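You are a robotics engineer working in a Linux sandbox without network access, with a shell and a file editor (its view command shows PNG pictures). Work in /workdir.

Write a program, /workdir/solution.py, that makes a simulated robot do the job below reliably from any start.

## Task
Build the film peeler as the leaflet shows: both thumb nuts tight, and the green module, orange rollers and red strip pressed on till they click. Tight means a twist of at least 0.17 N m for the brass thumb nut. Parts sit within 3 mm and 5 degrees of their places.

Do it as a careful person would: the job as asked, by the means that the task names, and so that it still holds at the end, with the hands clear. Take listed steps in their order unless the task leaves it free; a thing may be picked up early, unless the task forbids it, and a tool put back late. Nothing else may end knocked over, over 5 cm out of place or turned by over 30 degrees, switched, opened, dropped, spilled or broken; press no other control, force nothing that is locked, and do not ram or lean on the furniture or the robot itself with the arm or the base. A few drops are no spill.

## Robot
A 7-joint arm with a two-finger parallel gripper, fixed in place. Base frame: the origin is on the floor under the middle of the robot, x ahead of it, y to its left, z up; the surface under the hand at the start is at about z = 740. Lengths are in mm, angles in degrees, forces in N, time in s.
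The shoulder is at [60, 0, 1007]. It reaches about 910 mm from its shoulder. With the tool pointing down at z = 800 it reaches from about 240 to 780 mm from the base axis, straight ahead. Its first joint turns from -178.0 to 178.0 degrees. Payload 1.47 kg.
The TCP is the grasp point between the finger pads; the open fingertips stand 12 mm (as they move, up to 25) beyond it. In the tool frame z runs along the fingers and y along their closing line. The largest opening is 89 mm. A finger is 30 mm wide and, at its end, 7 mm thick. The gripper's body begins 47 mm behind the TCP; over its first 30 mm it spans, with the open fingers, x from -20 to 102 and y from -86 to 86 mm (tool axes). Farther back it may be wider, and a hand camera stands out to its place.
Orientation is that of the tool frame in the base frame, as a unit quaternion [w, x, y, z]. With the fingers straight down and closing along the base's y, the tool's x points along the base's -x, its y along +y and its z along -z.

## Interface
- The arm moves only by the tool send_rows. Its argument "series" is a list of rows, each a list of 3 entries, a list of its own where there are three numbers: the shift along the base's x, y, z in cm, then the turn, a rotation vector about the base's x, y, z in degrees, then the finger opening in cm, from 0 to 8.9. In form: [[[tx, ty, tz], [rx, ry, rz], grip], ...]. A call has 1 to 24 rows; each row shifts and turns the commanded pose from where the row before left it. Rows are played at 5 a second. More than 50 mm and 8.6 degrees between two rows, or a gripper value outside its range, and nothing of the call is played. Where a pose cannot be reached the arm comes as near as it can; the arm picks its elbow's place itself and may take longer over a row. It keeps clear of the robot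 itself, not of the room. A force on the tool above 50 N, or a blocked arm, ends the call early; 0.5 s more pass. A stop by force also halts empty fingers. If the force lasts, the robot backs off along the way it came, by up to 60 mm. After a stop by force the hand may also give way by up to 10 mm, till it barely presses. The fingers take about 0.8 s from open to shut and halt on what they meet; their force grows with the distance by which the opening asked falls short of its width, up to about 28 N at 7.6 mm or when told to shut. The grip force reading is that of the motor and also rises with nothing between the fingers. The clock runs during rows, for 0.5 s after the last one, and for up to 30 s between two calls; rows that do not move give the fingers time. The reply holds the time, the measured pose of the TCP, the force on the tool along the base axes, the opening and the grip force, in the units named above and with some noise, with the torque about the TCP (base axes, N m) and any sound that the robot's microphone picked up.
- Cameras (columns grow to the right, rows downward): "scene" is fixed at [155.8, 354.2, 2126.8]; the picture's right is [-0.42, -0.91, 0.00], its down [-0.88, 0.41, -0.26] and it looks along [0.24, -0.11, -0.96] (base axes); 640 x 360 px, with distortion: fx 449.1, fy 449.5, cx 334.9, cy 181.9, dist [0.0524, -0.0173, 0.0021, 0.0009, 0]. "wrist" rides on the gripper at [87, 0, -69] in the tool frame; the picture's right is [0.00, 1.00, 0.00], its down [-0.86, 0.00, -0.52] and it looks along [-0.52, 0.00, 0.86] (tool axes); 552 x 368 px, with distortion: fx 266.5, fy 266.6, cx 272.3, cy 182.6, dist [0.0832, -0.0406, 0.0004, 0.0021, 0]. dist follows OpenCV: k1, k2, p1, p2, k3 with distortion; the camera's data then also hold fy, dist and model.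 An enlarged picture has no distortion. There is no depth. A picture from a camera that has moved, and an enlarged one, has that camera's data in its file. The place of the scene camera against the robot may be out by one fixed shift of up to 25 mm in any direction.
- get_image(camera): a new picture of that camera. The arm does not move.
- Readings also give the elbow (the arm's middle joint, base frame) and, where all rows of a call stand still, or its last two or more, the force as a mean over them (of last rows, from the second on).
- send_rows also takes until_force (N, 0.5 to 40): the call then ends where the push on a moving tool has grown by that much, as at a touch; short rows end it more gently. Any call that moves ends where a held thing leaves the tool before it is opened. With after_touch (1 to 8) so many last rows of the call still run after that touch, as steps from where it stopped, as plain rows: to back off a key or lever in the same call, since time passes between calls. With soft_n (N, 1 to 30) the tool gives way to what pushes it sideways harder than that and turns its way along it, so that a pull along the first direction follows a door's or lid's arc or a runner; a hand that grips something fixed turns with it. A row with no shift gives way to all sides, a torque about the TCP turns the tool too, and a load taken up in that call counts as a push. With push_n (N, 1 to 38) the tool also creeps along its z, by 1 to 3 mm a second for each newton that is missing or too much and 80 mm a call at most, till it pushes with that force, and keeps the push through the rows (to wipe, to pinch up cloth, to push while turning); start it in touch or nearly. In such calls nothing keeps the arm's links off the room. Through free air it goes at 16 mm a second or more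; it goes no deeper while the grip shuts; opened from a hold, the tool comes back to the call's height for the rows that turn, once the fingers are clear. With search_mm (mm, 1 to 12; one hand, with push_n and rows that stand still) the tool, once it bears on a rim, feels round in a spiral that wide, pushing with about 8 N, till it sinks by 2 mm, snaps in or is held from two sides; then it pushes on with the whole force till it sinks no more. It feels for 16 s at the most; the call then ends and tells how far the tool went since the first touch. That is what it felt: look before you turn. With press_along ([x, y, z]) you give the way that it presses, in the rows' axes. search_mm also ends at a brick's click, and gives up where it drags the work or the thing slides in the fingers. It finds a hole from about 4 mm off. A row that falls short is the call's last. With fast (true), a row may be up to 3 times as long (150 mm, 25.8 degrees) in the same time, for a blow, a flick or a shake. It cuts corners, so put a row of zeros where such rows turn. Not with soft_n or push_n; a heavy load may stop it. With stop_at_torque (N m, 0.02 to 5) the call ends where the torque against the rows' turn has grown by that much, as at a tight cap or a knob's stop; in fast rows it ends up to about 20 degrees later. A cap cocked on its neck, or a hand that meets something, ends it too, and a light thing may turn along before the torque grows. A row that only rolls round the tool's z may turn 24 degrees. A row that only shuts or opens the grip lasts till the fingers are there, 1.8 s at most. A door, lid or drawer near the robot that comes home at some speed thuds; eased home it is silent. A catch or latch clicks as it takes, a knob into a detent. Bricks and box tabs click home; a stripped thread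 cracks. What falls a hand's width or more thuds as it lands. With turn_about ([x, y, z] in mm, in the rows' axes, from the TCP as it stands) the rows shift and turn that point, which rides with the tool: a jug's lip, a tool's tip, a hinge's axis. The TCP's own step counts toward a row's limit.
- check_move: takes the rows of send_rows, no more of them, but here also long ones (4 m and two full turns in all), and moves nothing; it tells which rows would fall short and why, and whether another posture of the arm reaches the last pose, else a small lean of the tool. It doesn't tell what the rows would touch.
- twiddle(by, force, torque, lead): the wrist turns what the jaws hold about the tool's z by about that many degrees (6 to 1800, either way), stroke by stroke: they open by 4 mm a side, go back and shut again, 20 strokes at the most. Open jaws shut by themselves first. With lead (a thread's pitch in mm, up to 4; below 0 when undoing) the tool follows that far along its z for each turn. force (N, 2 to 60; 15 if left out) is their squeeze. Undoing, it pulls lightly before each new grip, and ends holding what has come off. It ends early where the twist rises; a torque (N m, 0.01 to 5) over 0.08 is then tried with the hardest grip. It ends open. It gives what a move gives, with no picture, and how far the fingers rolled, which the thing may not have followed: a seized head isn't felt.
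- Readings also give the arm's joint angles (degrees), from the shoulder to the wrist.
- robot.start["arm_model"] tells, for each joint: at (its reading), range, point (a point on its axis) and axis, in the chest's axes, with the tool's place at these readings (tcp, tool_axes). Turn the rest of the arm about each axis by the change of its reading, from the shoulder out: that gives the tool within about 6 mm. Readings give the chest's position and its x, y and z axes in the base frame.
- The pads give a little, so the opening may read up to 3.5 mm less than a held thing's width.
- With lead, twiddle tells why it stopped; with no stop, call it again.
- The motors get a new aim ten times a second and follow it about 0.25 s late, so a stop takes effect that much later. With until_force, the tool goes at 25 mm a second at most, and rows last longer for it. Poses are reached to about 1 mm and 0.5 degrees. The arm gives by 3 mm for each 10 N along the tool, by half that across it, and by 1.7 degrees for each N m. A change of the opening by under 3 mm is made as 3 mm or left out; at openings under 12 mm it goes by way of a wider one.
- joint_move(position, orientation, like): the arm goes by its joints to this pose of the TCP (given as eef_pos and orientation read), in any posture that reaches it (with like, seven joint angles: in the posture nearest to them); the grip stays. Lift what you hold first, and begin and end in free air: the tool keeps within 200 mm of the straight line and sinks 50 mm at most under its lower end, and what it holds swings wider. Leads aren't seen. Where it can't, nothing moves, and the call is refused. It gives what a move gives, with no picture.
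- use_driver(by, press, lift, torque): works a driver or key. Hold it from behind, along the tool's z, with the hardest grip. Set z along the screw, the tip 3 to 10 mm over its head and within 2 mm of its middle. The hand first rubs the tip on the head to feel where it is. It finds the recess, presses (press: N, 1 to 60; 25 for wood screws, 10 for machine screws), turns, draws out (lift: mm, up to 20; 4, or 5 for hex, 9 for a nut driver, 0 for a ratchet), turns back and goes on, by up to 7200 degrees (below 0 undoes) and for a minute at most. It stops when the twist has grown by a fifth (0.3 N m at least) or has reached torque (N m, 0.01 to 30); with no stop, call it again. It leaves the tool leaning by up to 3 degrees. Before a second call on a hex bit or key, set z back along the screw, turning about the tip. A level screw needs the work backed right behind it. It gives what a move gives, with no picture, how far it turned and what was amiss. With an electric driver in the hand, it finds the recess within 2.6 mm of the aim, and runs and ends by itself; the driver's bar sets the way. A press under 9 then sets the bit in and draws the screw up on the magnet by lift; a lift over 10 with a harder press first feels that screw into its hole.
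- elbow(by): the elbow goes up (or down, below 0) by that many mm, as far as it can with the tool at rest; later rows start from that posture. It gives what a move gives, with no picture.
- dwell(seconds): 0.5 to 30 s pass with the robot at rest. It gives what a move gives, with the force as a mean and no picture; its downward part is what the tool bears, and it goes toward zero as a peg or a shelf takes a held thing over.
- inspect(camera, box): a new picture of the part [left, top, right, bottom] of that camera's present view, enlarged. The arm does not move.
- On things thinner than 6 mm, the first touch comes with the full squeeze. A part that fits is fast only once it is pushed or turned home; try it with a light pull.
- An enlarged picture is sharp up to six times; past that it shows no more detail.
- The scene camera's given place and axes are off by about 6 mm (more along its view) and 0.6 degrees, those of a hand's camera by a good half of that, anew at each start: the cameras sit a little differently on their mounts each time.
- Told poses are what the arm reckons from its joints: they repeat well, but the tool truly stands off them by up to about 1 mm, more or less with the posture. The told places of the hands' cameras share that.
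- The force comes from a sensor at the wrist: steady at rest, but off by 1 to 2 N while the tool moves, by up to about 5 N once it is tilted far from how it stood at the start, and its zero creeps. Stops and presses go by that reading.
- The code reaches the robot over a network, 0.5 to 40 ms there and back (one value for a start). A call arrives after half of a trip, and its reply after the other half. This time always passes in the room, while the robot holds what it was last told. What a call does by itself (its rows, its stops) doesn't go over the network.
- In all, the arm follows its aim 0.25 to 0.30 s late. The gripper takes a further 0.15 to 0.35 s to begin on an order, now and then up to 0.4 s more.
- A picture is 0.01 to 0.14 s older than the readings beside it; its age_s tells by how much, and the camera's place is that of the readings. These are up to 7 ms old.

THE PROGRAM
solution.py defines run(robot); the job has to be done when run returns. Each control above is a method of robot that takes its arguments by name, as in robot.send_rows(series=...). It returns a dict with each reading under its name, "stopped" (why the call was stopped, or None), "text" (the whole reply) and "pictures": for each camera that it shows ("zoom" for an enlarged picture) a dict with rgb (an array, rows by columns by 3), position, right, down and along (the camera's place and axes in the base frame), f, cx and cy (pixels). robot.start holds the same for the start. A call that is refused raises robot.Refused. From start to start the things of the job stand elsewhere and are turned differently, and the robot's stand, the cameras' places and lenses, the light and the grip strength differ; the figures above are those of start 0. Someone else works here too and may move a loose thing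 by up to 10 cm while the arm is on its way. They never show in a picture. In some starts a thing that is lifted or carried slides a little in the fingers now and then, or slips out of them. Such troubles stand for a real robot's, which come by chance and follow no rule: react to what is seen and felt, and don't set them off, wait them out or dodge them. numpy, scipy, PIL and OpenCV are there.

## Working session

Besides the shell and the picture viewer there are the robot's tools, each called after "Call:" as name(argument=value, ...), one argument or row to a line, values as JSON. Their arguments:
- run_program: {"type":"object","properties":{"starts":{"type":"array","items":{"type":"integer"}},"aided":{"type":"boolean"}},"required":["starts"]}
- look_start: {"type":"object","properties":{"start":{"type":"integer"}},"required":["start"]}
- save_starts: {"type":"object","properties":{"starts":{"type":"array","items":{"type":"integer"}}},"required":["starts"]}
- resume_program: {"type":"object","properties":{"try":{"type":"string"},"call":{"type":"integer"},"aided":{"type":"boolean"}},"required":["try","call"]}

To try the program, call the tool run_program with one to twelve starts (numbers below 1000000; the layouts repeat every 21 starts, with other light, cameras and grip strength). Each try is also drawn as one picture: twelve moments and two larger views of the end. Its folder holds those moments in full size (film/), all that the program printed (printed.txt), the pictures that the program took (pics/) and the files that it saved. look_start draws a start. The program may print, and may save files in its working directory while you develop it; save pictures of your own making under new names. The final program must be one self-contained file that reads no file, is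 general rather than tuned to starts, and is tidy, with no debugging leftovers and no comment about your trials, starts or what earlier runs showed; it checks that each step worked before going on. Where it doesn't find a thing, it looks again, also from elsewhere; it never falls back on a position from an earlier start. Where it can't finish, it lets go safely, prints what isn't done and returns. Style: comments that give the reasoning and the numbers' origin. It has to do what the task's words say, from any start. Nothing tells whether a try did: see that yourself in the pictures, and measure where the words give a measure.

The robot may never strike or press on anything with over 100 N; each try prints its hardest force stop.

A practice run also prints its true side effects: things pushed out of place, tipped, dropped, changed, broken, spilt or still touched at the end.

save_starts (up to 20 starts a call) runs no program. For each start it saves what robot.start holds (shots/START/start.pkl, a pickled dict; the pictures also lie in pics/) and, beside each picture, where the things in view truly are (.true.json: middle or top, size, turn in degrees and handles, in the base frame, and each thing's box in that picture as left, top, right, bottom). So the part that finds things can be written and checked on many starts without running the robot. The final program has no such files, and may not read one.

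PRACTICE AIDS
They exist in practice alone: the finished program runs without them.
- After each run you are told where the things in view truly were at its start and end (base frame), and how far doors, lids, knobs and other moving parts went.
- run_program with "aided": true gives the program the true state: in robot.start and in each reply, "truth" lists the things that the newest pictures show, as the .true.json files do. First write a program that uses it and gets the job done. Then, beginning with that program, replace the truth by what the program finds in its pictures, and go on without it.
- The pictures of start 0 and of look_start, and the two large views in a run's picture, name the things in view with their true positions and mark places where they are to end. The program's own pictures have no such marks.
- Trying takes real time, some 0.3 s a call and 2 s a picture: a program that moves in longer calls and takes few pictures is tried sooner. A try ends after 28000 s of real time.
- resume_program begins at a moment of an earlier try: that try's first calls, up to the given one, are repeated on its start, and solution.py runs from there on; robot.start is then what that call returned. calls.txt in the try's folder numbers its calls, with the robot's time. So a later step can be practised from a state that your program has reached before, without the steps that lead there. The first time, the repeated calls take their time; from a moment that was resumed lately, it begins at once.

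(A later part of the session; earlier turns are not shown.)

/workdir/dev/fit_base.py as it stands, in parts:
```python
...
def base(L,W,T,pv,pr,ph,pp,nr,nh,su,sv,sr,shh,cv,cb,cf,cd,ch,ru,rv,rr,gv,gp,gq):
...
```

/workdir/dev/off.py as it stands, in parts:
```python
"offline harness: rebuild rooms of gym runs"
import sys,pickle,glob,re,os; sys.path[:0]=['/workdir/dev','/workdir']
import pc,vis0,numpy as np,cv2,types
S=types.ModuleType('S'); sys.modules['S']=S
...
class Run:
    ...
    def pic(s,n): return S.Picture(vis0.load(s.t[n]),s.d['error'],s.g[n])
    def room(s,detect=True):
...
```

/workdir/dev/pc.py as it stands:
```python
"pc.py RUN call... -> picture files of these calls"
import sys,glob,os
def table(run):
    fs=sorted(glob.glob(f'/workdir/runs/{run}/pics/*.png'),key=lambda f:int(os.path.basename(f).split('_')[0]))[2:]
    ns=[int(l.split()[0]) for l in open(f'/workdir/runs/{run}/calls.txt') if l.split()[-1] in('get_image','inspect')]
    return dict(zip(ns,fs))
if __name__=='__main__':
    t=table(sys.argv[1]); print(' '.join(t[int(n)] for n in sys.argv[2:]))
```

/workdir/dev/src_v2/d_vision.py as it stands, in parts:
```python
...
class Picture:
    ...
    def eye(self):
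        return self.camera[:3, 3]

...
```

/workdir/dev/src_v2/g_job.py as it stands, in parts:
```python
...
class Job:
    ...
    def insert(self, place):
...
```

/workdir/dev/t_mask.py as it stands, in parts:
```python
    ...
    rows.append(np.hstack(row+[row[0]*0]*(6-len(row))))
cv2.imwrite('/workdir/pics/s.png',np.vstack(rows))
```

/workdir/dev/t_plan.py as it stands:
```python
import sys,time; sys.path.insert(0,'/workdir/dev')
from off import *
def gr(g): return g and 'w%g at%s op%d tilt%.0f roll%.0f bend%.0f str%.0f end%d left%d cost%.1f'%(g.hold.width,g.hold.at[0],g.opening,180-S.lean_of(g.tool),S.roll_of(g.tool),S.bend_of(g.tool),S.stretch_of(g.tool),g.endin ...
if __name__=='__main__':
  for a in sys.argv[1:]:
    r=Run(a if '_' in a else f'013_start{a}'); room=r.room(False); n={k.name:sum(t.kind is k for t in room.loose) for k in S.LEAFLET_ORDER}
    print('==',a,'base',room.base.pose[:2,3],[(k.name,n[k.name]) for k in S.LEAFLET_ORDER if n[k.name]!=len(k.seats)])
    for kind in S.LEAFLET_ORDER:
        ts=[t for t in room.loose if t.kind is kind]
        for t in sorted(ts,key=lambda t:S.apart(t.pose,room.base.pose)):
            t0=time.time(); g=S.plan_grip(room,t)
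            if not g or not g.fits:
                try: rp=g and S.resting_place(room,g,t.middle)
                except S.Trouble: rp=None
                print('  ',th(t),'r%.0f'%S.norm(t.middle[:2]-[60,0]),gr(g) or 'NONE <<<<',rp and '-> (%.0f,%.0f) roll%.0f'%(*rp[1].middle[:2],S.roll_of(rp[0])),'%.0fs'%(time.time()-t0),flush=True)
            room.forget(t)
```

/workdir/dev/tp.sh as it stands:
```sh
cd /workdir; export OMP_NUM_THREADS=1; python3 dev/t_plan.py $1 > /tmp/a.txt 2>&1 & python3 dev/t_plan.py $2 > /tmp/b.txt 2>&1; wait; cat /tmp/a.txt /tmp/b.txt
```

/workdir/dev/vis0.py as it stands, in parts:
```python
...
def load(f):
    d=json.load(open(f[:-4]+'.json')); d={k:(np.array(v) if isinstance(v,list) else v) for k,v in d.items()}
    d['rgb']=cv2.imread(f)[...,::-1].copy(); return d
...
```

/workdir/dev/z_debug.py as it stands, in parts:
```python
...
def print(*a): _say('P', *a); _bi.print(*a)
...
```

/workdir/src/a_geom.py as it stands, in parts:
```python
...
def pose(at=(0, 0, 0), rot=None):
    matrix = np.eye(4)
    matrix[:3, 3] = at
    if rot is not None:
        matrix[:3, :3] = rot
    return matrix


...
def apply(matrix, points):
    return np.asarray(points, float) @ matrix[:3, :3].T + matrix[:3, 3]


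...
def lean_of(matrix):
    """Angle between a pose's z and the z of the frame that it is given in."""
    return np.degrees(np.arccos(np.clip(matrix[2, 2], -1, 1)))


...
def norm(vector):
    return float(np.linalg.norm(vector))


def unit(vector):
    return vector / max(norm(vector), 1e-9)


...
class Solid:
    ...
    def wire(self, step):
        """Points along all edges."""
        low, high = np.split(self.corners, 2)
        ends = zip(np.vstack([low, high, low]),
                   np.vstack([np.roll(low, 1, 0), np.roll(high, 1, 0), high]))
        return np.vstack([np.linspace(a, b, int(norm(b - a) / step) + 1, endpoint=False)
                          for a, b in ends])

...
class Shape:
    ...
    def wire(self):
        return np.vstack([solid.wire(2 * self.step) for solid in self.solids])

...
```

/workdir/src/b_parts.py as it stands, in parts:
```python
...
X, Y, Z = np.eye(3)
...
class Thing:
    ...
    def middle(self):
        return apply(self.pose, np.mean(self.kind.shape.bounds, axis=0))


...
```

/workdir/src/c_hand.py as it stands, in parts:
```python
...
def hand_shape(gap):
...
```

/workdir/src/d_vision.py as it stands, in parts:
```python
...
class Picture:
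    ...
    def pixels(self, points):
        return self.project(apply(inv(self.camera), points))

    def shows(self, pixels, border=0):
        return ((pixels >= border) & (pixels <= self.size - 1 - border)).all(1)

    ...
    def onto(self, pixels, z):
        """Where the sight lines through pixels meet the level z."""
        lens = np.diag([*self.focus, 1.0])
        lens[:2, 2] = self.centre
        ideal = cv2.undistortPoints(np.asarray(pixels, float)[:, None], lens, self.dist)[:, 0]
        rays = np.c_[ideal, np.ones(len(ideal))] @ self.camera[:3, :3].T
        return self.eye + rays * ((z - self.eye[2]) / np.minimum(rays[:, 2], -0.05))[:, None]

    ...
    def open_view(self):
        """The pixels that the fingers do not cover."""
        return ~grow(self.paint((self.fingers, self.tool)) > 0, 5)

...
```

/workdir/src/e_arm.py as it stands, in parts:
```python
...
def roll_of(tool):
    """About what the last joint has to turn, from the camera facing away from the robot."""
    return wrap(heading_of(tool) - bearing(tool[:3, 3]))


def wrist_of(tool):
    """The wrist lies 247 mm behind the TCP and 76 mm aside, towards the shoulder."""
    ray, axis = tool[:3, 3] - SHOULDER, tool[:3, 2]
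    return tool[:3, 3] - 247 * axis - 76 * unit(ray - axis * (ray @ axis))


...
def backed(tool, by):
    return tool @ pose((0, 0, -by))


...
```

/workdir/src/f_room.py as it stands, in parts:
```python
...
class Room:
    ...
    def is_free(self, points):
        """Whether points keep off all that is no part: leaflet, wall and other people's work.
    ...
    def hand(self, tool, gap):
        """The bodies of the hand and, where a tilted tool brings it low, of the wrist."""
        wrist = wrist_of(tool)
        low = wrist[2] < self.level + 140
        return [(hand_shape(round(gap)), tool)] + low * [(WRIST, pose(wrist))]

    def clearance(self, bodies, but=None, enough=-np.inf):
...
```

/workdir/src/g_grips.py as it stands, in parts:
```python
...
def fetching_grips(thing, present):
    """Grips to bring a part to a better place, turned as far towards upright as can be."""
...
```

```bash
cd /workdir; python3 - <<'E'
import re
s=open('src/f_room.py').read()
s=s.replace("""        wrist = wrist_of(tool)
        low = wrist[2] < self.level + 140
        return [(hand_shape(round(gap)), tool)] + low * [(WRIST, pose(wrist))]
""","""        hand, wrist = [(hand_shape(round(gap)), tool)], wrist_of(tool)
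        return hand + [(WRIST, pose(wrist))] if wrist[2] < self.level + 140 else hand
""")
open('src/f_room.py','w').write(s)
E
time sh dev/tp.sh "0 1 2 3 4 5" "6 7 8 9 10 11"
```

```text
== 0 base [546.7 220.7] []
   green (415,304,739 y131 l0 s0.94) r468 w49.6 at0 op60 tilt0 roll1 bend31 str398 end0 left0 cost0.8 -> (400,311) roll69 0s
   servo(720,230,739 y-70 l0 s0.86) r699 w17.9 at0 op38 tilt10 roll160 bend42 str575 end-10 left0 cost7.0 -> (640,101) roll35 1s
   servo(712,-43,739 y73 l0 s0.76) r654 w17.9 at0 op28 tilt0 roll-13 bend54 str584 end0 left0 cost1.0 -> (700,-19) roll-69 0s
   clamp (629,497,739 y106 l0 s0.98) r755 w13.6 at0 op24 tilt30 roll65 bend56 str637 end30 left0 cost6.6 -> (580,431) roll-35 0s
   thumb (684,345,739 y100 l0 s1.00) r713 w24.4 at0 op34 tilt0 roll11 bend65 str631 end0 left0 cost1.0 -> (640,341) roll0 0s
   thumb (725,461,739 y100 l0 s0.99) r809 w24.4 at0 op34 tilt30 roll6 bend26 str622 end30 left0 cost4.1 -> (610,371) roll35 0s
   orange(698,-145,739 y101 l0 s0.92) r654 w13.9 at0 op24 tilt10 roll67 bend63 str601 end-10 left0 cost3.8 -> (700,-109) roll0 2s
== 1 base [545.4 220.9] []
   green (688,164,739 y-174 l0 s0.97) r649 w24.3 at0 op34 tilt30 roll-9 bend-0 str461 end30 left0 cost4.4 -> (670,161) roll-70 1s
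   frame(683,522,739 y-178 l0 s0.94) r812 w43.3 at0 op53 tilt40 roll-38 bend30 str627 end40 left0 cost6.0 -> (520,491) roll70 0s
   servo(522,-75,739 y-69 l0 s0.82) r468 w17.9 at0 op28 tilt10 roll30 bend45 str438 end-10 left0 cost2.3 -> (550,-49) roll34 1s
   servo(784,-61,739 y-129 l0 s0.84) r726 w31.1 at0 op41 tilt10 roll-124 bend59 str629 end-10 left0 cost3.9 -> (730,-49) roll-100 0s
   servo(510,-165,739 y168 l0 s0.83) r480 w17.9 at0 op28 tilt60 roll-84 bend46 str439 end60 left0 cost9.1 -> (550,-49) roll-102 3s
   thumb (593,616,739 y49 l0 s0.99) r815 w24.4 at0 op34 tilt30 roll15 bend29 str627 end30 left0 cost5.0 -> (490,521) roll35 0s
   orange(469,-140,739 y167 l0 s0.92) r433 w13.9 at0 op24 tilt50 roll-39 bend-17 str248 end50 left0 cost8.6 -> (520,-79) roll-71 5s
== 2 base [547.7 220.4] []
   servo(789,-34,740 y128 l0 s0.88) r730 w17.9 at0 op28 tilt10 roll41 bend55 str625 end10 left0 cost2.5 -> (730,-20) roll35 0s
   clamp (707,496,740 y89 l0 s1.00) r815 w13.6 at28 op48 tilt40 roll10 bend14 str621 end40 left0 cost13.3 -> (520,490) roll-68 0s
   thumb (589,590,740 y51 l0 s0.99) r792 w24.4 at0 op34 tilt20 roll2 bend44 str636 end20 left0 cost3.2 -> (490,520) roll0 0s
   orange(613,-186,740 y80 l0 s0.84) r584 w13.9 at0 op24 tilt30 roll82 bend56 str542 end-30 left0 cost7.3 -> (610,-110) roll34 5s
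== 3 base [598.1 168.2] []
   servo(787,-124,742 y3 l0 s0.76) r738 w31.1 at0 op41 tilt10 roll13 bend52 str624 end10 left0 cost2.0 -> (730,-72) roll0 0s
   clamp (658,456,742 y92 l0 s1.00) r752 w13.6 at0 op24 tilt20 roll54 bend54 str634 end20 left0 cost5.4 -> (610,378) roll0 0s
   thumb (703,491,742 y173 l0 s0.99) r809 w24.4 at0 op34 tilt30 roll1 bend26 str621 end30 left0 cost4.0 -> (610,378) roll35 0s
   thumb (708,550,742 y38 l0 s1.00) r850 w24.4 at0 op34 tilt40 roll-2 bend18 str635 end40 left0 cost5.2 -> (550,468) roll70 0s
   pinch (630,-198,742 y29 l0 s0.96) r603 w15 at0 op25 tilt10 roll77 bend51 str542 end-10 left0 cost4.0 -> (640,-162) roll34 2s
   pinch (481,-250,742 y47 l0 s0.92) r490 w15 at0 op25 tilt10 roll-131 bend24 str378 end-10 left0 cost4.8 -> (460,-222) roll98 3s
== 4 base [597.5 169.6] []
   servo(584,-179,740 y-109 l0 s0.87) r554 w17.9 at0 op28 tilt10 roll-0 bend22 str427 end10 left0 cost1.8 -> (550,-160) roll0 0s
   clamp (773,468,740 y155 l0 s0.98) r853 w13.6 at28 op33 tilt60 roll-40 bend23 str632 end60 left0 cost13.1 -> (640,350) roll-73 0s
   thumb (623,575,740 y129 l0 s0.95) r805 w24.4 at0 op34 tilt50 roll38 bend18 str605 end50 left0 cost6.7 -> (520,500) roll71 0s
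   pinch (692,-182,740 y165 l0 s0.88) r657 w25.8 at0 op36 tilt0 roll105 bend53 str579 end0 left0 cost2.8 -> (700,-160) roll35 1s
   pinch (777,-188,740 y95 l0 s0.90) r741 w15 at0 op25 tilt10 roll-41 bend56 str626 end10 left0 cost3.3 -> (700,-160) roll0 0s
   orange(770,-80,740 y95 l0 s0.88) r714 w20.8 at0 op31 tilt0 roll-4 bend66 str632 end0 left0 cost1.1 -> (730,-70) roll0 0s
   orange(887,-86,740 y121 l0 s0.93) r831 NONE <<<< None 0s
   red st(712,127,740 y66 l0 s1.00) r665 w13.9 at-56 op24 tilt0 roll58 bend51 str563 end0 left0 cost5.0 -> (700,20) roll104 1s
== 5 base [547.6 171.2] []
   servo(641,-148,741 y-159 l0 s0.83) r600 w31.1 at0 op41 tilt0 roll35 bend46 str529 end0 left0 cost1.4 -> (670,-159) roll99 0s
   servo(731,-173,741 y-81 l0 s0.80) r693 w31.1 at0 op41 tilt0 roll113 bend61 str614 end0 left0 cost2.7 -> (700,-159) roll70 0s
   thumb (657,380,741 y141 l0 s0.96) r707 w24.4 at0 op34 tilt0 roll4 bend65 str631 end0 left0 cost0.9 -> (640,351) roll0 0s
   thumb (765,432,741 y95 l0 s0.94) r827 w24.4 at0 op34 tilt30 roll-12 bend33 str637 end30 left0 cost4.9 -> (640,351) roll35 0s
   orange(697,118,741 y95 l0 s0.86) r648 w20.8 at0 op31 tilt0 roll159 bend51 str563 end0 left0 cost3.7 -> (670,111) roll69 2s
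   red st(704,255,741 y80 l0 s0.98) r692 w13.9 at0 op34 tilt40 roll39 bend9 str511 end40 left0 cost9.6 -> (670,261) roll70 1s
== 6 base [547.3 270.5] []
   green (676,370,740 y44 l0 s0.94) r719 w24.3 at0 op34 tilt0 roll13 bend68 str637 end0 left0 cost1.0 -> (460,421) roll35 1s
   servo(637,107,740 y-112 l0 s0.74) r587 w31.1 at0 op41 tilt0 roll57 bend44 str514 end0 left0 cost1.8 -> (610,91) roll-69 0s
   clamp (591,659,740 y89 l0 s0.85) r846 w13.6 at0 op24 tilt60 roll38 bend22 str635 end60 left0 cost9.1 -> (460,541) roll71 0s
   pinch (690,-55,740 y84 l0 s0.88) r632 w15 at0 op25 tilt10 roll-1 bend32 str505 end10 left0 cost2.7 -> (640,1) roll-36 1s
   pinch (536,-117,740 y101 l0 s0.87) r490 w25.8 at0 op36 tilt30 roll69 bend54 str473 end-30 left0 cost5.9 -> (550,-59) roll0 4s
   orange(759,-109,740 y104 l0 s0.89) r707 NONE <<<< None 3s
   red st(685,193,740 y88 l0 s1.00) r654 w13.9 at-28 op48 tilt40 roll-67 bend34 str526 end40 left0 cost14.0 -> (640,151) roll-98 3s
== 7 base [546.6 170. ] []
   servo(675,104,739 y-20 l0 s0.81) r624 w31.1 at0 op41 tilt10 roll151 bend34 str514 end-10 left0 cost4.3 -> (610,20) roll-70 1s
   servo(656,-37,739 y68 l0 s0.79) r597 w31.1 at0 op41 tilt10 roll72 bend40 str507 end10 left0 cost3.0 -> (640,20) roll36 1s
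   thumb (701,390,739 y95 l0 s0.97) r751 w24.4 at0 op34 tilt10 roll4 bend56 str636 end10 left0 cost2.0 -> (640,350) roll0 0s
   thumb (726,454,739 y129 l0 s1.00) r806 w24.4 at0 op34 tilt30 roll5 bend26 str619 end30 left0 cost4.1 -> (640,350) roll35 0s
   pinch (714,-196,739 y76 l0 s0.94) r683 w15 at0 op25 tilt10 roll122 bend48 str578 end-10 left0 cost4.7 -> (670,-160) roll0 2s
== 8 base [547.  169.7] []
   clamp (536,554,740 y145 l0 s0.84) r731 w13.6 at0 op33 tilt40 roll76 bend62 str634 end40 left0 cost10.3 -> (520,500) roll70 0s
   thumb (700,500,740 y174 l0 s1.00) r812 w24.4 at0 op34 tilt30 roll1 bend27 str624 end30 left0 cost4.0 -> (610,380) roll35 0s
   pinch (680,389,740 y48 l0 s0.80) r732 w25.8 at0 op36 tilt10 roll1 bend51 str620 end10 left0 cost2.2 -> (640,350) roll0 0s
   orange(523,-223,740 y164 l0 s0.90) r513 w13.9 at0 op24 tilt20 roll113 bend26 str404 end-20 left0 cost5.5 -> (520,-160) roll34 3s
== 9 base [596.  219.8] []
   frame(596,496,739 y105 l0 s0.91) r731 w43.3 at0 op53 tilt10 roll62 bend63 str639 end10 left0 cost3.0 -> (550,460) roll0 0s
   servo(533,-63,739 y82 l0 s0.87) r477 w17.9 at0 op28 tilt0 roll-1 bend32 str407 end0 left0 cost0.8 -> (520,-20) roll35 1s
   clamp (704,430,739 y92 l0 s0.93) r774 w13.6 at0 op24 tilt40 roll58 bend46 str630 end40 left0 cost7.5 -> (610,400) roll-70 0s
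   thumb (707,568,739 y42 l0 s1.00) r862 w24.4 at0 op34 tilt50 roll16 bend8 str634 end50 left0 cost7.4 -> (580,430) roll-71 0s
   orange(792,56,739 y9 l0 s0.90) r734 w20.8 at0 op31 tilt10 roll5 bend51 str623 end10 left0 cost2.3 -> (730,70) roll0 0s
   orange(569,-174,739 y35 l0 s0.92) r538 w13.9 at0 op24 tilt20 roll113 bend28 str429 end-20 left0 cost5.5 -> (520,-140) roll68 4s
   red st(717,198,739 y112 l0 s1.00) r687 w13.9 at28 op24 tilt0 roll-87 bend59 str609 end0 left0 cost4.1 -> (700,130) roll72 1s
== 10 base [ 547.1 -130. ] []
   servo(598,-464,739 y137 l0 s0.75) r710 w31.1 at0 op41 tilt10 roll-2 bend42 str580 end10 left0 cost2.0 -> (580,-430) roll71 1s
   pinch (710,-504,739 y18 l0 s0.84) r823 w25.8 at0 op36 tilt50 roll-34 bend17 str617 end50 left0 cost8.1 -> (580,-430) roll-71 0s
   orange(656,-421,739 y115 l0 s0.87) r730 w20.8 at0 op31 tilt10 roll0 bend50 str618 end10 left0 cost2.2 -> (610,-370) roll0 0s
== 11 base [546.8 -29.7] []
   frame(782,345,740 y-173 l0 s0.95) r800 w43.3 at0 op53 tilt30 roll-19 bend28 str619 end30 left0 cost4.6 -> (670,270) roll70 0s
   servo(476,-214,740 y78 l0 s0.80) r468 w17.9 at0 op28 tilt0 roll15 bend32 str397 end0 left0 cost1.1 -> (490,-180) roll-35 0s
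   servo(566,-424,740 y-14 l0 s0.82) r660 w17.9 at0 op28 tilt30 roll115 bend36 str539 end-30 left0 cost6.2 -> (580,-360) roll69 1s
   thumb (704,101,740 y77 l0 s1.00) r652 w24.4 at0 op34 tilt0 roll158 bend51 str567 end0 left0 cost3.6 -> (670,90) roll69 1s
   orange(703,-191,740 y168 l0 s0.86) r671 w20.8 at0 op31 tilt0 roll-85 bend56 str596 end0 left0 cost2.4 -> (700,-210) roll-99 1s
   orange(838,-285,740 y167 l0 s0.88) r829 w20.8 at0 op31 tilt40 roll7 bend11 str613 end40 left0 cost6.6 -> (700,-210) roll71 0s
   red st(690,-33,740 y110 l0 s0.96) r631 w13.9 at28 op24 tilt0 roll-70 bend47 str543 end0 left0 cost3.8 -> (640,-30) roll103 1s
real	1m22.576s
user	2m29.271s
sys	0m7.057s
```

```bash
cd /workdir; cat > dev/t_free.py <<'E'
import sys; sys.path.insert(0,'/workdir/dev')
from off import *
def free(room,points):
    points=np.c_[np.maximum(points[:,0],360),points[:,1],np.clip(points[:,2],room.level,room.level+90)]
    ok=np.zeros(len(points),bool)
    for picture,bare in room.views:
        px=picture.pixels(points); seen=picture.shows(px)&(points[:,2]<picture.eye[2]-30)
        seen[seen]=bare[tuple(px[seen].round().astype(int).T[::-1])]; ok|=seen
    return ok
ims=[]
for a in sys.argv[1:]:
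    r=Run(a if '_' in a else f'013_start{a}'); room=r.room(False); by=room.base.pose[1,3]
    xs=np.arange(1100,280,-2.); ys=np.arange(by+700,by-700,-2.); X,Y=np.meshgrid(xs,ys,indexing='ij')
    im=np.zeros(X.shape+(3,),np.uint8)
    for h,c in ((90,(60,60,60)),(60,(110,110,110)),(30,(170,170,170)),(3,(240,240,240))):
        im[free(room,np.c_[X.ravel(),Y.ravel(),np.full(X.size,room.level+h)]).reshape(X.shape)]=c
    for t in room.things:
        c=t.corners; u=np.c_[(by+700-c[:,1])/2,(1100-c[:,0])/2].astype(np.int32)
        cv2.polylines(im,[cv2.convexHull(u)],True,(0,0,255),1)
    cv2.putText(im,a,(5,20),0,.7,(0,255,0),2); ims.append(im)
while len(ims)%2: ims.append(ims[0]*0)
cv2.imwrite('/workdir/pics/s.png',np.vstack([np.hstack(ims[i:i+2]) for i in range(0,len(ims),2)]))
E
python3 dev/t_free.py 0 1 4 6 3 11
```

```text
(no output)
```

View /workdir/pics/s.png

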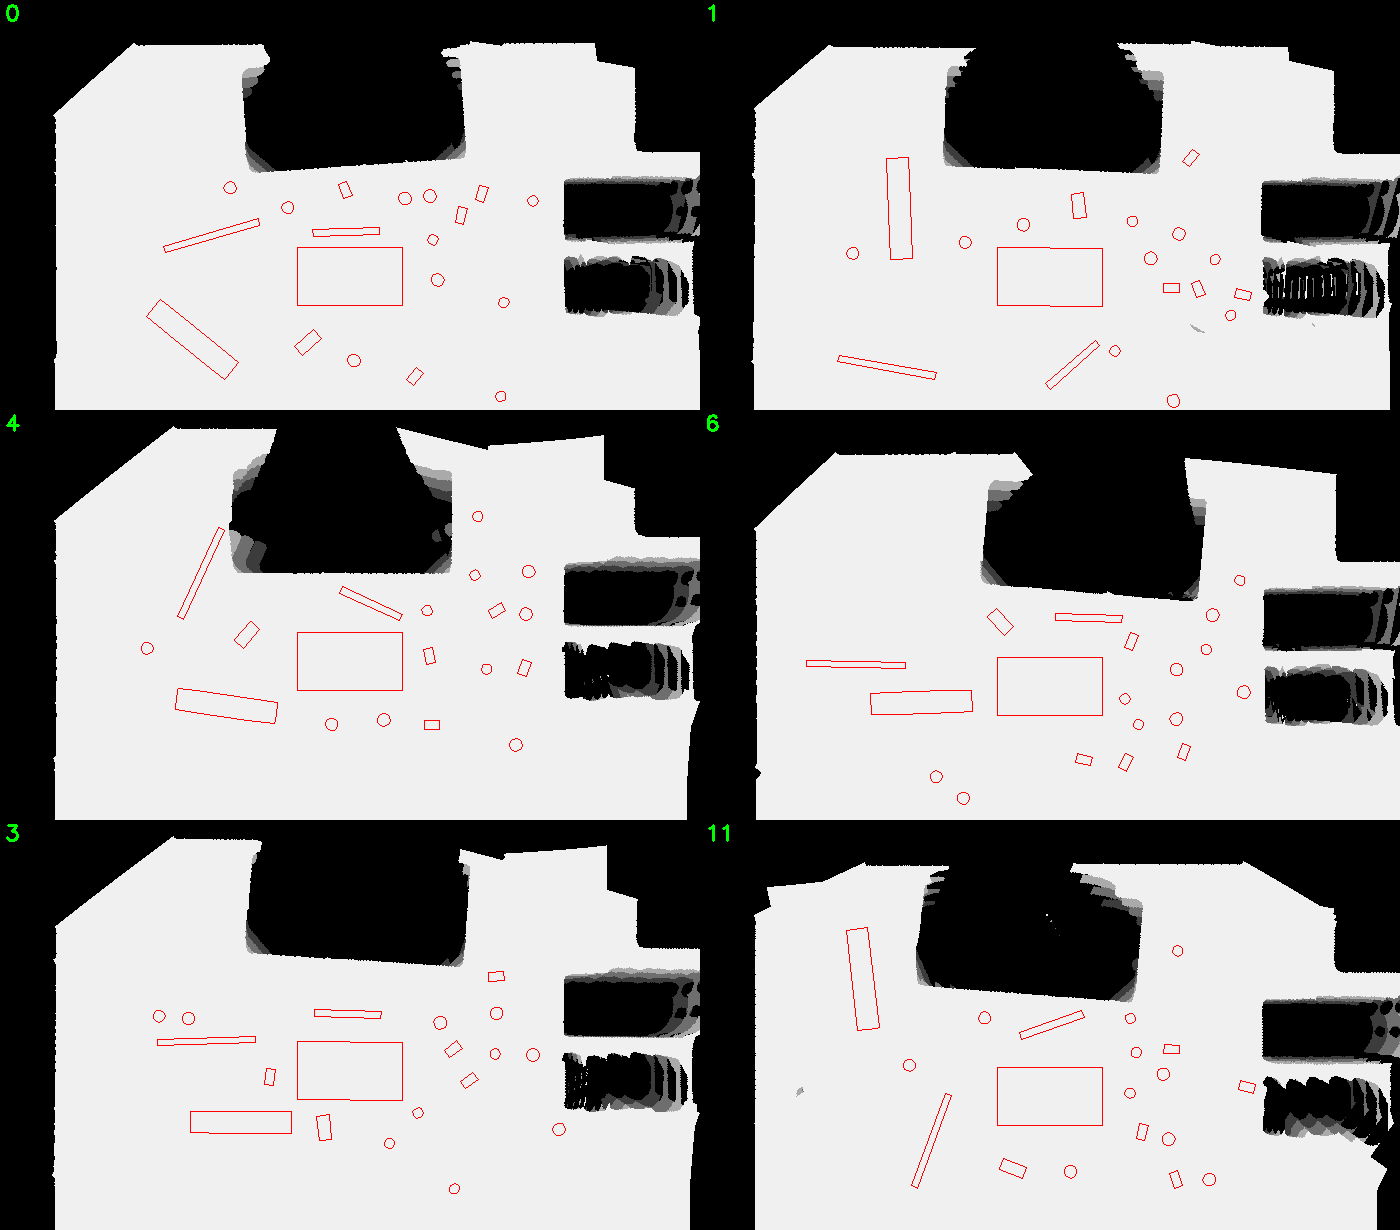

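```bash
cd /workdir; ls shots/4 shots/4/pics; python3 - <<'E'
import json,glob
names={}
for f in sorted(glob.glob('shots/*/pics/*.true.json'))+sorted(glob.glob('runs/008*/pics/*.true.json')):
    d=json.load(open(f)); L=d if isinstance(d,list) else d.get('things',d)
    for t in L:
        names.setdefault(t['name'],[]).append(t)
for n,L in names.items():
    print(n,len(L),{k:v for k,v in L[0].items() if k!='name'})
E
grep -n "leaflet" -i dev/src_v2/*.py | head -20
```

```text
shots/4:
pics
start.pkl

shots/4/pics:
000_scene.json
000_scene.png
000_scene.true.json
000_wrist.json
000_wrist.png
000_wrist.true.json
servo frame 40 {'centre': [422.0, 535.0, 752.0], 'size': [202.0, 44.0, 24.0], 'yaw': -129.0, 'tilt': 0, 'foot_top_z': [740.0, 764.0], 'box': [213, 229, 280, 259]}
clamp bar 40 {'centre': [629.0, 497.0, 744.0], 'size': [198.0, 14.0, 8.0], 'yaw': -74.0, 'tilt': 0, 'foot_top_z': [740.0, 748.0], 'box': [208, 160, 259, 202]}
blue servo 160 {'centre': [720.0, 229.0, 757.0], 'size': [18.0, 32.0, 34.0], 'yaw': -69.0, 'tilt': 0, 'foot_top_z': [740.0, 774.0], 'box': [293, 117, 304, 128]}
black pinch roller 160 {'centre': [707.0, 61.0, 750.0], 'size': [26.0, 26.0, 21.0], 'yaw': 150.0, 'tilt': 0, 'foot_top_z': [740.0, 761.0], 'box': [342, 103, 351, 111]}
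brass thumb nut 80 {'centre': [685.0, 345.0, 747.0], 'size': [25.0, 25.0, 14.0], 'yaw': 33.0, 'tilt': 0, 'foot_top_z': [740.0, 754.0], 'box': [266, 141, 275, 150]}
orange drive roller 160 {'centre': [697.0, -146.0, 750.0], 'size': [21.0, 21.0, 21.0], 'yaw': -162.0, 'tilt': 0, 'foot_top_z': [740.0, 761.0], 'box': [400, 81, 407, 85]}
dev/src_v2/b_parts.py:170:LEAFLET_ORDER = (MODULE, FRAME, SERVO, BAR, NUT, PINCH, DRIVE, STRIP)
dev/src_v2/f_room.py:27:        for kind in LEAFLET_ORDER:
dev/src_v2/f_room.py:51:        """Whether points keep off all that is no part: leaflet, wall and other people's work.
dev/src_v2/g_job.py:337:        for kind in LEAFLET_ORDER:
```

```bash
cd /workdir; python3 - <<'E'
import sys; sys.path.insert(0,'dev')
from off import *
r=Run('013_start4'); a,b=r.d['calls']
ims=[r.pic(n).rgb[...,::-1] for n in r.t if a<n<=b]
cv2.imwrite('pics/s.png',np.vstack([np.hstack([ims[1],ims[0],ims[6]]),np.hstack([ims[5],ims[4],ims[3]])]))
E
```

```text
(no output)
```

View /workdir/pics/s.png

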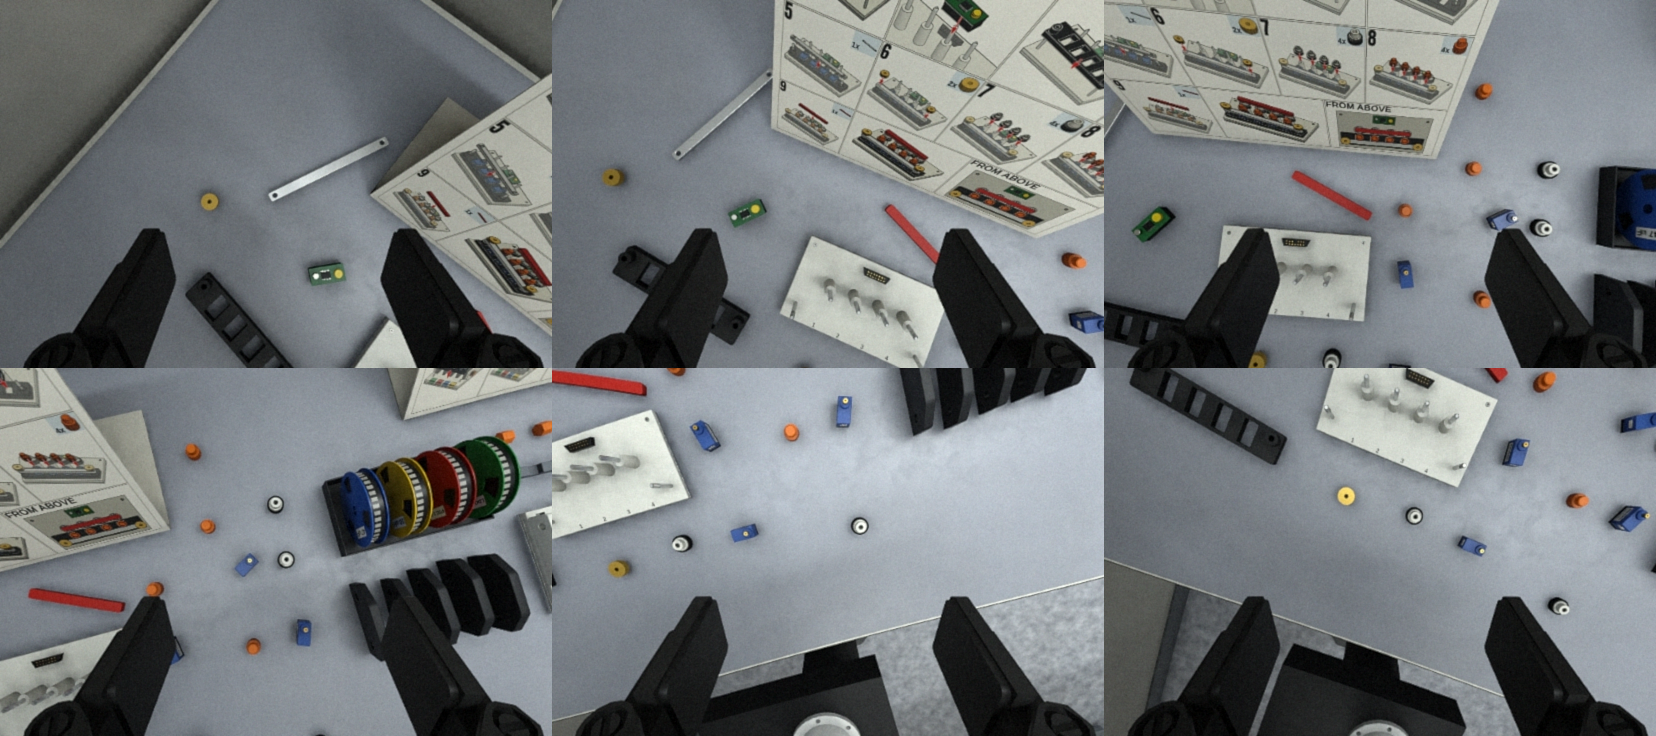

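```bash
cd /workdir; cat > /tmp/d.py <<'E'
import sys; sys.path.insert(0,'/workdir/dev')
from off import *
from t_plan import gr
import collections
for a,at in (('6',(759,-109)),('4',(887,-86))):
    r=Run(f'013_start{a}'); room=r.room(False)
    t=min(room.loose,key=lambda t:S.norm(t.middle[:2]-at)); room.loose=[t]
    gs=sorted(S.fetching_grips(t,None),key=lambda g:g.cost); gs=[g for g in gs if g.cost<99]
    print(a,len(gs))
    seen=set()
    for g in gs:
        key=(round(180-S.lean_of(g.tool)),round(S.roll_of(g.tool)))
        if key in seen or g.hold.width>14: continue
        seen.add(key); bad=[]
        for back in (0,20,50,100):
            for shape,place in room.hand(S.backed(g.tool,back),g.opening):
                P=S.apply(place,shape.wire[::3])
                if not room.is_free(P):
                    bad+= [p for p in P if not room.is_free(p[None])] if not bad else []
        if len(bad)<25: print('  ',gr(g),len(bad),bad and (np.min(bad,0),np.max(bad,0)))
E
python3 /tmp/d.py
```

```text
6 2078
   w13.9 at0 op24 tilt0 roll-7 bend66 str632 end0 left0 cost1.0 23 (array([ 705.4, -168.1,  804.5]), array([ 733.7, -136.9,  962.3]))
   w13.9 at0 op24 tilt0 roll8 bend66 str632 end0 left0 cost1.0 15 (array([ 718. , -163.3,  819.3]), array([ 731.3, -144. ,  962.3]))
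   w13.9 at0 op24 tilt0 roll23 bend66 str632 end0 left0 cost1.2 13 (array([ 708.7, -167.2,  854.3]), array([ 732.3, -139.4,  962.3]))
   w13.9 at0 op24 tilt0 roll38 bend66 str632 end0 left0 cost1.5 14 (array([ 712.5, -158.3,  836.3]), array([851.9, -41.5, 893.3]))
   w13.9 at0 op24 tilt0 roll-38 bend63 str624 end0 left0 cost1.6 19 (array([ 700.5, -158.5,  804.5]), array([ 730.5, -138.1,  962.3]))
   w13.9 at0 op24 tilt0 roll52 bend67 str635 end0 left0 cost1.7 21 (array([ 717.6, -152.4,  836.3]), array([854.4, -16.2, 893.3]))
   w13.9 at0 op24 tilt0 roll53 bend66 str632 end0 left0 cost1.7 21 (array([ 707. , -156.6,  836.3]), array([850.1, -20.3, 893.3]))
   w13.9 at0 op24 tilt0 roll-67 bend67 str634 end0 left0 cost1.9 24 (array([ 700.3, -166.7,  819.3]), array([ 731. , -135.6,  962.3]))
   w13.9 at0 op24 tilt0 roll-68 bend65 str629 end0 left0 cost2.0 17 (array([ 709.3, -155.1,  819.3]), array([ 727.8, -136.8,  962.3]))
   w13.9 at0 op24 tilt10 roll8 bend45 str593 end10 left0 cost2.0 23 (array([ 689. , -163.3,  814.7]), array([ 727.8, -140.3,  959. ]))
   w13.9 at0 op24 tilt0 roll-82 bend66 str632 end0 left0 cost2.2 18 (array([ 703.2, -154.2,  819.3]), array([ 722.3, -139.7,  962.3]))
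   w13.9 at0 op24 tilt0 roll-83 bend66 str631 end0 left0 cost2.2 11 (array([ 703.4, -142.2,  872.3]), array([ 722.6, -137.1,  962.3]))
   w13.9 at0 op24 tilt0 roll-81 bend66 str633 end0 left0 cost2.4 21 (array([ 703.1, -158.2,  819.3]), array([ 731.1, -135.1,  962.3]))
   w13.9 at0 op24 tilt10 roll-38 bend47 str592 end10 left0 cost2.5 23 (array([ 700.8, -155. ,  803.4]), array([ 727.1, -136.7,  965.1]))
   w13.9 at0 op24 tilt0 roll-98 bend66 str632 end0 left0 cost2.5 15 (array([ 715.3, -211.3,  836.3]), array([ 731.8, -168.1,  874.3]))
   w13.9 at0 op24 tilt10 roll37 bend50 str604 end10 left0 cost2.6 21 (array([ 696.8, -188.5,  844.7]), array([844.2, -44.6, 954. ]))
   w13.9 at0 op24 tilt10 roll-53 bend51 str602 end10 left0 cost2.7 20 (array([ 711.5, -145.1,  836.3]), array([781.5, -11.4, 956.1]))
   w13.9 at0 op24 tilt10 roll-67 bend58 str617 end10 left0 cost2.9 17 (array([ 709.4, -145.6,  824.1]), array([798.8, -28.6, 953.3]))
   w13.9 at0 op24 tilt10 roll-68 bend57 str613 end10 left0 cost3.0 13 (array([762.7, -34.6, 862.6]), array([796.5, -17.1, 953.7]))
   w13.9 at0 op24 tilt10 roll-82 bend63 str627 end10 left0 cost3.2 4 (array([785.4, -40.8, 868. ]), array([815.3, -35.5, 953.3]))
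   w13.9 at0 op24 tilt0 roll143 bend64 str627 end0 left0 cost3.2 22 (array([ 703.3, -156.5,  798.1]), array([ 732.8, -138.8,  962.3]))
   w13.9 at0 op24 tilt10 roll-83 bend63 str626 end10 left0 cost3.2 16 (array([776.5, -41.3, 841.9]), array([815.5, -23.5, 951.2]))
   w13.9 at0 op24 tilt0 roll142 bend63 str624 end0 left0 cost3.4 20 (array([ 700.5, -158.5,  804.5]), array([ 730.5, -136. ,  962.3]))
   w13.9 at0 op24 tilt20 roll-37 bend34 str570 end20 left0 cost3.5 19 (array([ 698.1, -150. ,  805. ]), array([725.6,  -0.5, 938.3]))
   w13.9 at0 op24 tilt20 roll-38 bend32 str561 end20 left0 cost3.5 10 (array([ 698.3, -141.6,  807.9]), array([723.1,  11.2, 935.3]))
   w13.9 at0 op24 tilt20 roll-52 bend42 str585 end20 left0 cost3.7 18 (array([ 715.9, -138.3,  826.9]), array([777.1,   7.1, 952.8]))
   w13.9 at0 op24 tilt20 roll-53 bend41 str582 end20 left0 cost3.7 21 (array([712.6, -34.4, 842.6]), array([780.7,  12. , 955.6]))
   w13.9 at0 op24 tilt20 roll-67 bend51 str604 end20 left0 cost4.0 21 (array([713.6, -39. , 840.2]), array([797.4,   3.4, 952.8]))
   w13.9 at0 op24 tilt10 roll142 bend47 str592 end-10 left0 cost4.2 24 (array([ 700.8, -156.2,  803.4]), array([ 732.1, -135.5,  965.1]))
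   w13.9 at0 op24 tilt30 roll-23 bend11 str517 end30 left0 cost4.2 17 (array([ 679.4, -150.1,  794.8]), array([713.3, -14.7, 889.9]))
   w13.9 at0 op24 tilt30 roll-37 bend21 str543 end30 left0 cost4.5 9 (array([ 698.4, -143.3,  803.2]), array([776. ,  15.5, 932. ]))
   w13.9 at0 op24 tilt30 roll-38 bend20 str539 end30 left0 cost4.5 7 (array([711.7, -35.4, 811.4]), array([777.1,  18.1, 929.7]))
   w13.9 at0 op24 tilt10 roll-66 bend58 str620 end10 left0 cost4.6 18 (array([ 709.7, -152.2,  825.3]), array([798.6, -35.3, 968.4]))
   w13.9 at0 op24 tilt10 roll-81 bend64 str628 end10 left0 cost4.9 3 (array([ 703.5, -140.4,  879.8]), array([ 722.6, -137.6,  893.8]))
   w13.9 at0 op24 tilt10 roll-84 bend64 str626 end10 left0 cost4.9 24 (array([710.5, -36.3, 847.6]), array([815.7, -15.2, 959.4]))
   w13.9 at0 op24 tilt20 roll142 bend32 str561 end-20 left0 cost5.2 13 (array([ 698.3, -141.6,  807.9]), array([724.2,  11.2, 936.9]))
   w13.9 at0 op24 tilt20 roll143 bend33 str565 end-20 left0 cost5.2 17 (array([ 699.1, -145.9,  803. ]), array([728.1,   6.8, 936.3]))
   w13.9 at0 op24 tilt40 roll-37 bend10 str523 end40 left0 cost5.5 12 (array([712.1, -32.7, 798.7]), array([774.6,  16.6, 944. ]))
   w13.9 at0 op24 tilt40 roll-38 bend10 str519 end40 left0 cost5.5 18 (array([710.2, -37.1, 792.5]), array([778.8,  16.2, 941.9]))
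   w13.9 at0 op24 tilt40 roll-22 bend-2 str504 end40 left0 cost6.0 14 (array([ 683. , -152. ,  792.2]), array([714.2, -15.1, 936.7]))
   w13.9 at0 op24 tilt40 roll-23 bend-3 str499 end40 left0 cost6.1 13 (array([ 677.8, -148.9,  790.1]), array([719.5, -16.3, 923.8]))
   w13.9 at0 op24 tilt30 roll142 bend20 str539 end-30 left0 cost6.2 8 (array([ 712.7, -135.7,  811.4]), array([777.1,  16.6, 932. ]))
   w13.9 at0 op24 tilt30 roll143 bend21 str543 end-30 left0 cost6.2 11 (array([ 698.4, -143.3,  803.2]), array([776. ,  17.5, 927.3]))
   w13.9 at0 op24 tilt30 roll157 bend11 str517 end-30 left0 cost6.5 21 (array([ 679.4, -150.1,  794.8]), array([722. , -14.6, 946.1]))
   w13.9 at0 op24 tilt50 roll-38 bend2 str509 end50 left0 cost6.9 17 (array([712.7, -34.4, 784.9]), array([776.2,  15.8, 918.3]))
   w13.9 at0 op24 tilt50 roll-37 bend2 str510 end50 left0 cost7.0 17 (array([712.9, -36.3, 790.4]), array([778. ,  17. , 921.3]))
   w13.9 at0 op24 tilt50 roll-22 bend-15 str489 end50 left0 cost8.3 9 (array([ 680.9, -148.4,  786.1]), array([727.3, -16.6, 890.9]))
   w13.9 at0 op24 tilt50 roll-23 bend-16 str483 end50 left0 cost8.3 5 (array([ 694. , -144.9,  785.1]), array([751.2, -22.4, 811.6]))
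   w13.9 at0 op24 tilt60 roll-38 bend-3 str501 end60 left0 cost8.4 20 (array([713. , -31.4, 774.4]), array([773.3,  16.9, 880.8]))
   w13.9 at0 op24 tilt60 roll-23 bend-24 str481 end60 left0 cost10.2 10 (array([ 693.6, -145.2,  775. ]), array([752.8, -14.3, 859.4]))
   w13.9 at0 op24 tilt60 roll-22 bend-24 str482 end60 left0 cost10.4 9 (array([ 695.3, -146.3,  778.5]), array([754.5, -15.3, 838.4]))
4 246
   w13.9 at0 op24 tilt30 roll23 bend35 str636 end30 left0 cost4.8 3 (array([831.6, -35.8, 797.2]), array([841.6, -32.8, 807.3]))
   w13.9 at0 op24 tilt40 roll22 bend21 str626 end40 left0 cost5.2 7 (array([835.5, -45.3, 786.7]), array([858.4, -31.2, 817.4]))
   w13.9 at0 op24 tilt40 roll23 bend19 str621 end40 left0 cost5.2 4 (array([829.7, -36.3, 793. ]), array([844.4, -32. , 804.4]))
   w13.9 at0 op24 tilt40 roll7 bend13 str618 end40 left0 cost5.3 23 (array([829.1, -39.5, 794.9]), array([871.3, -22.9, 882.6]))
   w13.9 at0 op24 tilt40 roll38 bend34 str638 end40 left0 cost6.3 3 (array([ 743.2, -236.7,  932.7]), array([ 748.7, -232.7,  935.7]))
   w13.9 at0 op24 tilt50 roll38 bend24 str630 end50 left0 cost6.5 2 (array([ 749.8, -234.2,  876.3]), array([ 752.4, -232.6,  879.9]))
   w13.9 at0 op24 tilt30 roll-157 bend35 str636 end-30 left0 cost7.1 3 (array([831.6, -35.8, 797.2]), array([841.6, -32.8, 807.3]))
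   w13.9 at0 op24 tilt50 roll23 bend6 str610 end50 left0 cost7.1 4 (array([829.6, -36.3, 789.5]), array([843. , -32.4, 801.8]))
   w13.9 at0 op24 tilt50 roll22 bend6 str611 end50 left0 cost7.3 5 (array([832.1, -44.7, 792.6]), array([854.4, -31.7, 804.9]))
   w13.9 at0 op24 tilt60 roll38 bend17 str621 end60 left0 cost7.5 2 (array([ 749.5, -234.4,  830.8]), array([ 751.5, -233.2,  834.9]))
   w13.9 at0 op24 tilt50 roll7 bend-5 str602 end50 left0 cost7.9 18 (array([817.8, -39.8, 782.4]), array([859.7, -23.1, 835.2]))
   w13.9 at0 op24 tilt50 roll37 bend25 str632 end50 left0 cost8.1 7 (array([ 731.5, -243.8,  882.7]), array([ 752.6, -232.5,  926.2]))
   w13.9 at0 op24 tilt60 roll23 bend-5 str601 end60 left0 cost9.2 4 (array([824.9, -37.7, 781.9]), array([836.6, -34.3, 795.8]))
   w13.9 at0 op24 tilt60 roll7 bend-19 str597 end60 left0 cost10.4 22 (array([808.5, -40.1, 774.8]), array([855.6, -23. , 819.7]))
   w13.9 at0 op24 tilt60 roll22 bend-4 str602 end60 left0 cost10.8 5 (array([828.3, -45. , 788. ]), array([853.3, -33.3, 801.9]))
   w13.9 at0 op24 tilt40 roll37 bend38 str644 end40 left0 cost12.6 2 (array([910.9, -54.1, 901.1]), array([911.2, -53.9, 907.6]))
```

```bash
cd /workdir; cat > /tmp/d.py <<'E'
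import sys; sys.path.insert(0,'/workdir/dev')
from off import *
import itertools
sift=cv2.SIFT_create(3000,contrastThreshold=0.015)
import matplotlib; matplotlib.use('Agg'); import matplotlib.pyplot as plt
fig,ax=plt.subplots(2,2,figsize=(15,10))
for a,c in (('4','r'),('6','b'),('11','g'),('0','k')):
    r=Run(f'013_start{a}'); n1=r.d['calls'][1]; ps=[r.pic(n) for n in r.t if n<=n1]; ps=[p for p in ps if p.dist.any()][-9:]
    F=[sift.detectAndCompute(cv2.resize(cv2.cvtColor((255*(p.rgb/255)**.6).astype(np.uint8),cv2.COLOR_RGB2GRAY),None,fx=2,fy=2),cv2.resize(p.open_view.astype(np.uint8),None,fx=2,fy=2)) for p in ps]
    P=[]
    for i,j in itertools.combinations(range(len(ps)),2):
        if S.norm(ps[i].eye-ps[j].eye)<80: continue
        for m,n in cv2.BFMatcher().knnMatch(F[i][1],F[j][1],k=2):
            if m.distance>.75*n.distance: continue
            d=[S.unit(p.onto((np.array([f[0][k].pt])-.5)/2,700)[0]-p.eye) for p,f,k in((ps[i],F[i],m.queryIdx),(ps[j],F[j],m.trainIdx))]
            t=np.linalg.lstsq(np.c_[d[0],-d[1]],ps[j].eye-ps[i].eye,rcond=None)[0]
            A,B=ps[i].eye+t[0]*d[0],ps[j].eye+t[1]*d[1]
            if S.norm(A-B)<1.5 and t.min()>100: P.append((A+B)/2)
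    P=np.array(P); base=r.d['base']; Q=P-[base[0,3],base[1,3],base[2,3]-16]
    L=Q[(abs(Q[:,1])<260)&(Q[:,0]>130)&(Q[:,2]>25)&(Q[:,2]<300)]
    for k in range(5):
        co=np.linalg.lstsq(np.c_[L[:,2],L[:,1],np.ones(len(L))],L[:,0],rcond=None)[0]; e=np.c_[L[:,2],L[:,1],np.ones(len(L))]@co-L[:,0]; L=L[abs(e)<max(2,2*e.std())]
    print(a,len(P),'dx/dz',co.round(3).tolist(),len(L))
    ax[0,0].scatter(Q[:,1],Q[:,0],c=Q[:,2],s=5,vmin=0,vmax=200); R=Q[Q[:,1]<-400]; ax[0,1].scatter(R[:,0],R[:,2],c=c,s=5); ax[1,0].scatter(L[:,0],L[:,2],c=c,s=4); ax[1,1].scatter(R[:,1],R[:,2],c=c,s=5)
ax[0,0].set_xlim(800,-900);ax[0,0].set_ylim(-300,600);ax[0,1].set_ylim(-10,250);ax[1,1].set_ylim(-10,250);ax[0,1].set_xlim(-200,500);ax[1,1].set_xlim(-400,-800)
plt.savefig('/workdir/pics/s.png',dpi=80)
E
python3 /tmp/d.py
```

```text
Traceback (most recent call last):
  File "/tmp/d.py", line 5, in <module>
    import matplotlib; matplotlib.use('Agg'); import matplotlib.pyplot as plt
    ^^^^^^^^^^^^^^^^^
ModuleNotFoundError: No module named 'matplotlib'
```

```bash
cd /workdir; sed -i '/matplotlib/d; /^fig,ax/d; /ax\[0,0\]/d; /plt.save/d' /tmp/d.py; cat >> /tmp/d.py <<'E'
    print('  leaflet y',L[:,1].min().round(),L[:,1].max().round(),'z',L[:,2].min().round(),L[:,2].max().round())
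    R=Q[(Q[:,1]<-420)&(Q[:,1]>-720)&(Q[:,2]>10)]
    for lo,hi in ((-100,60),(60,230),(230,500)):
        T=R[(R[:,0]>lo)&(R[:,0]<hi)]; print('  ',lo,hi,len(T),len(T) and np.sort(T[:,2])[-8:],len(T) and T[np.argsort(T[:,2])[-3:]][:,:2].ravel())
E
python3 /tmp/d.py
```

```text
4 290 dx/dz [0.538, 0.002, 183.183] 64
  leaflet y -185.0 203.0 z 26.0 136.0
   -100 60 0 0 0
   60 230 0 0 0
   230 500 0 0 0
6 311 dx/dz [0.581, 0.085, 197.764] 51
  leaflet y -256.0 120.0 z 30.0 187.0
   -100 60 1 [57.9] [   1.  -616.5]
   60 230 0 0 0
   230 500 0 0 0
11 294 dx/dz [0.582, 0.079, 204.836] 24
  leaflet y -135.0 238.0 z 25.0 155.0
   -100 60 0 0 0
   60 230 2 [26.7 38.4] [  80.7 -434.6  105.1 -451.8]
   230 500 0 0 0
0 331 dx/dz [0.601, -0.064, 223.314] 37
  leaflet y -198.0 189.0 z 34.0 137.0
   -100 60 1 [56.3] [   1.9 -617.4]
   60 230 0 0 0
   230 500 0 0 0
```

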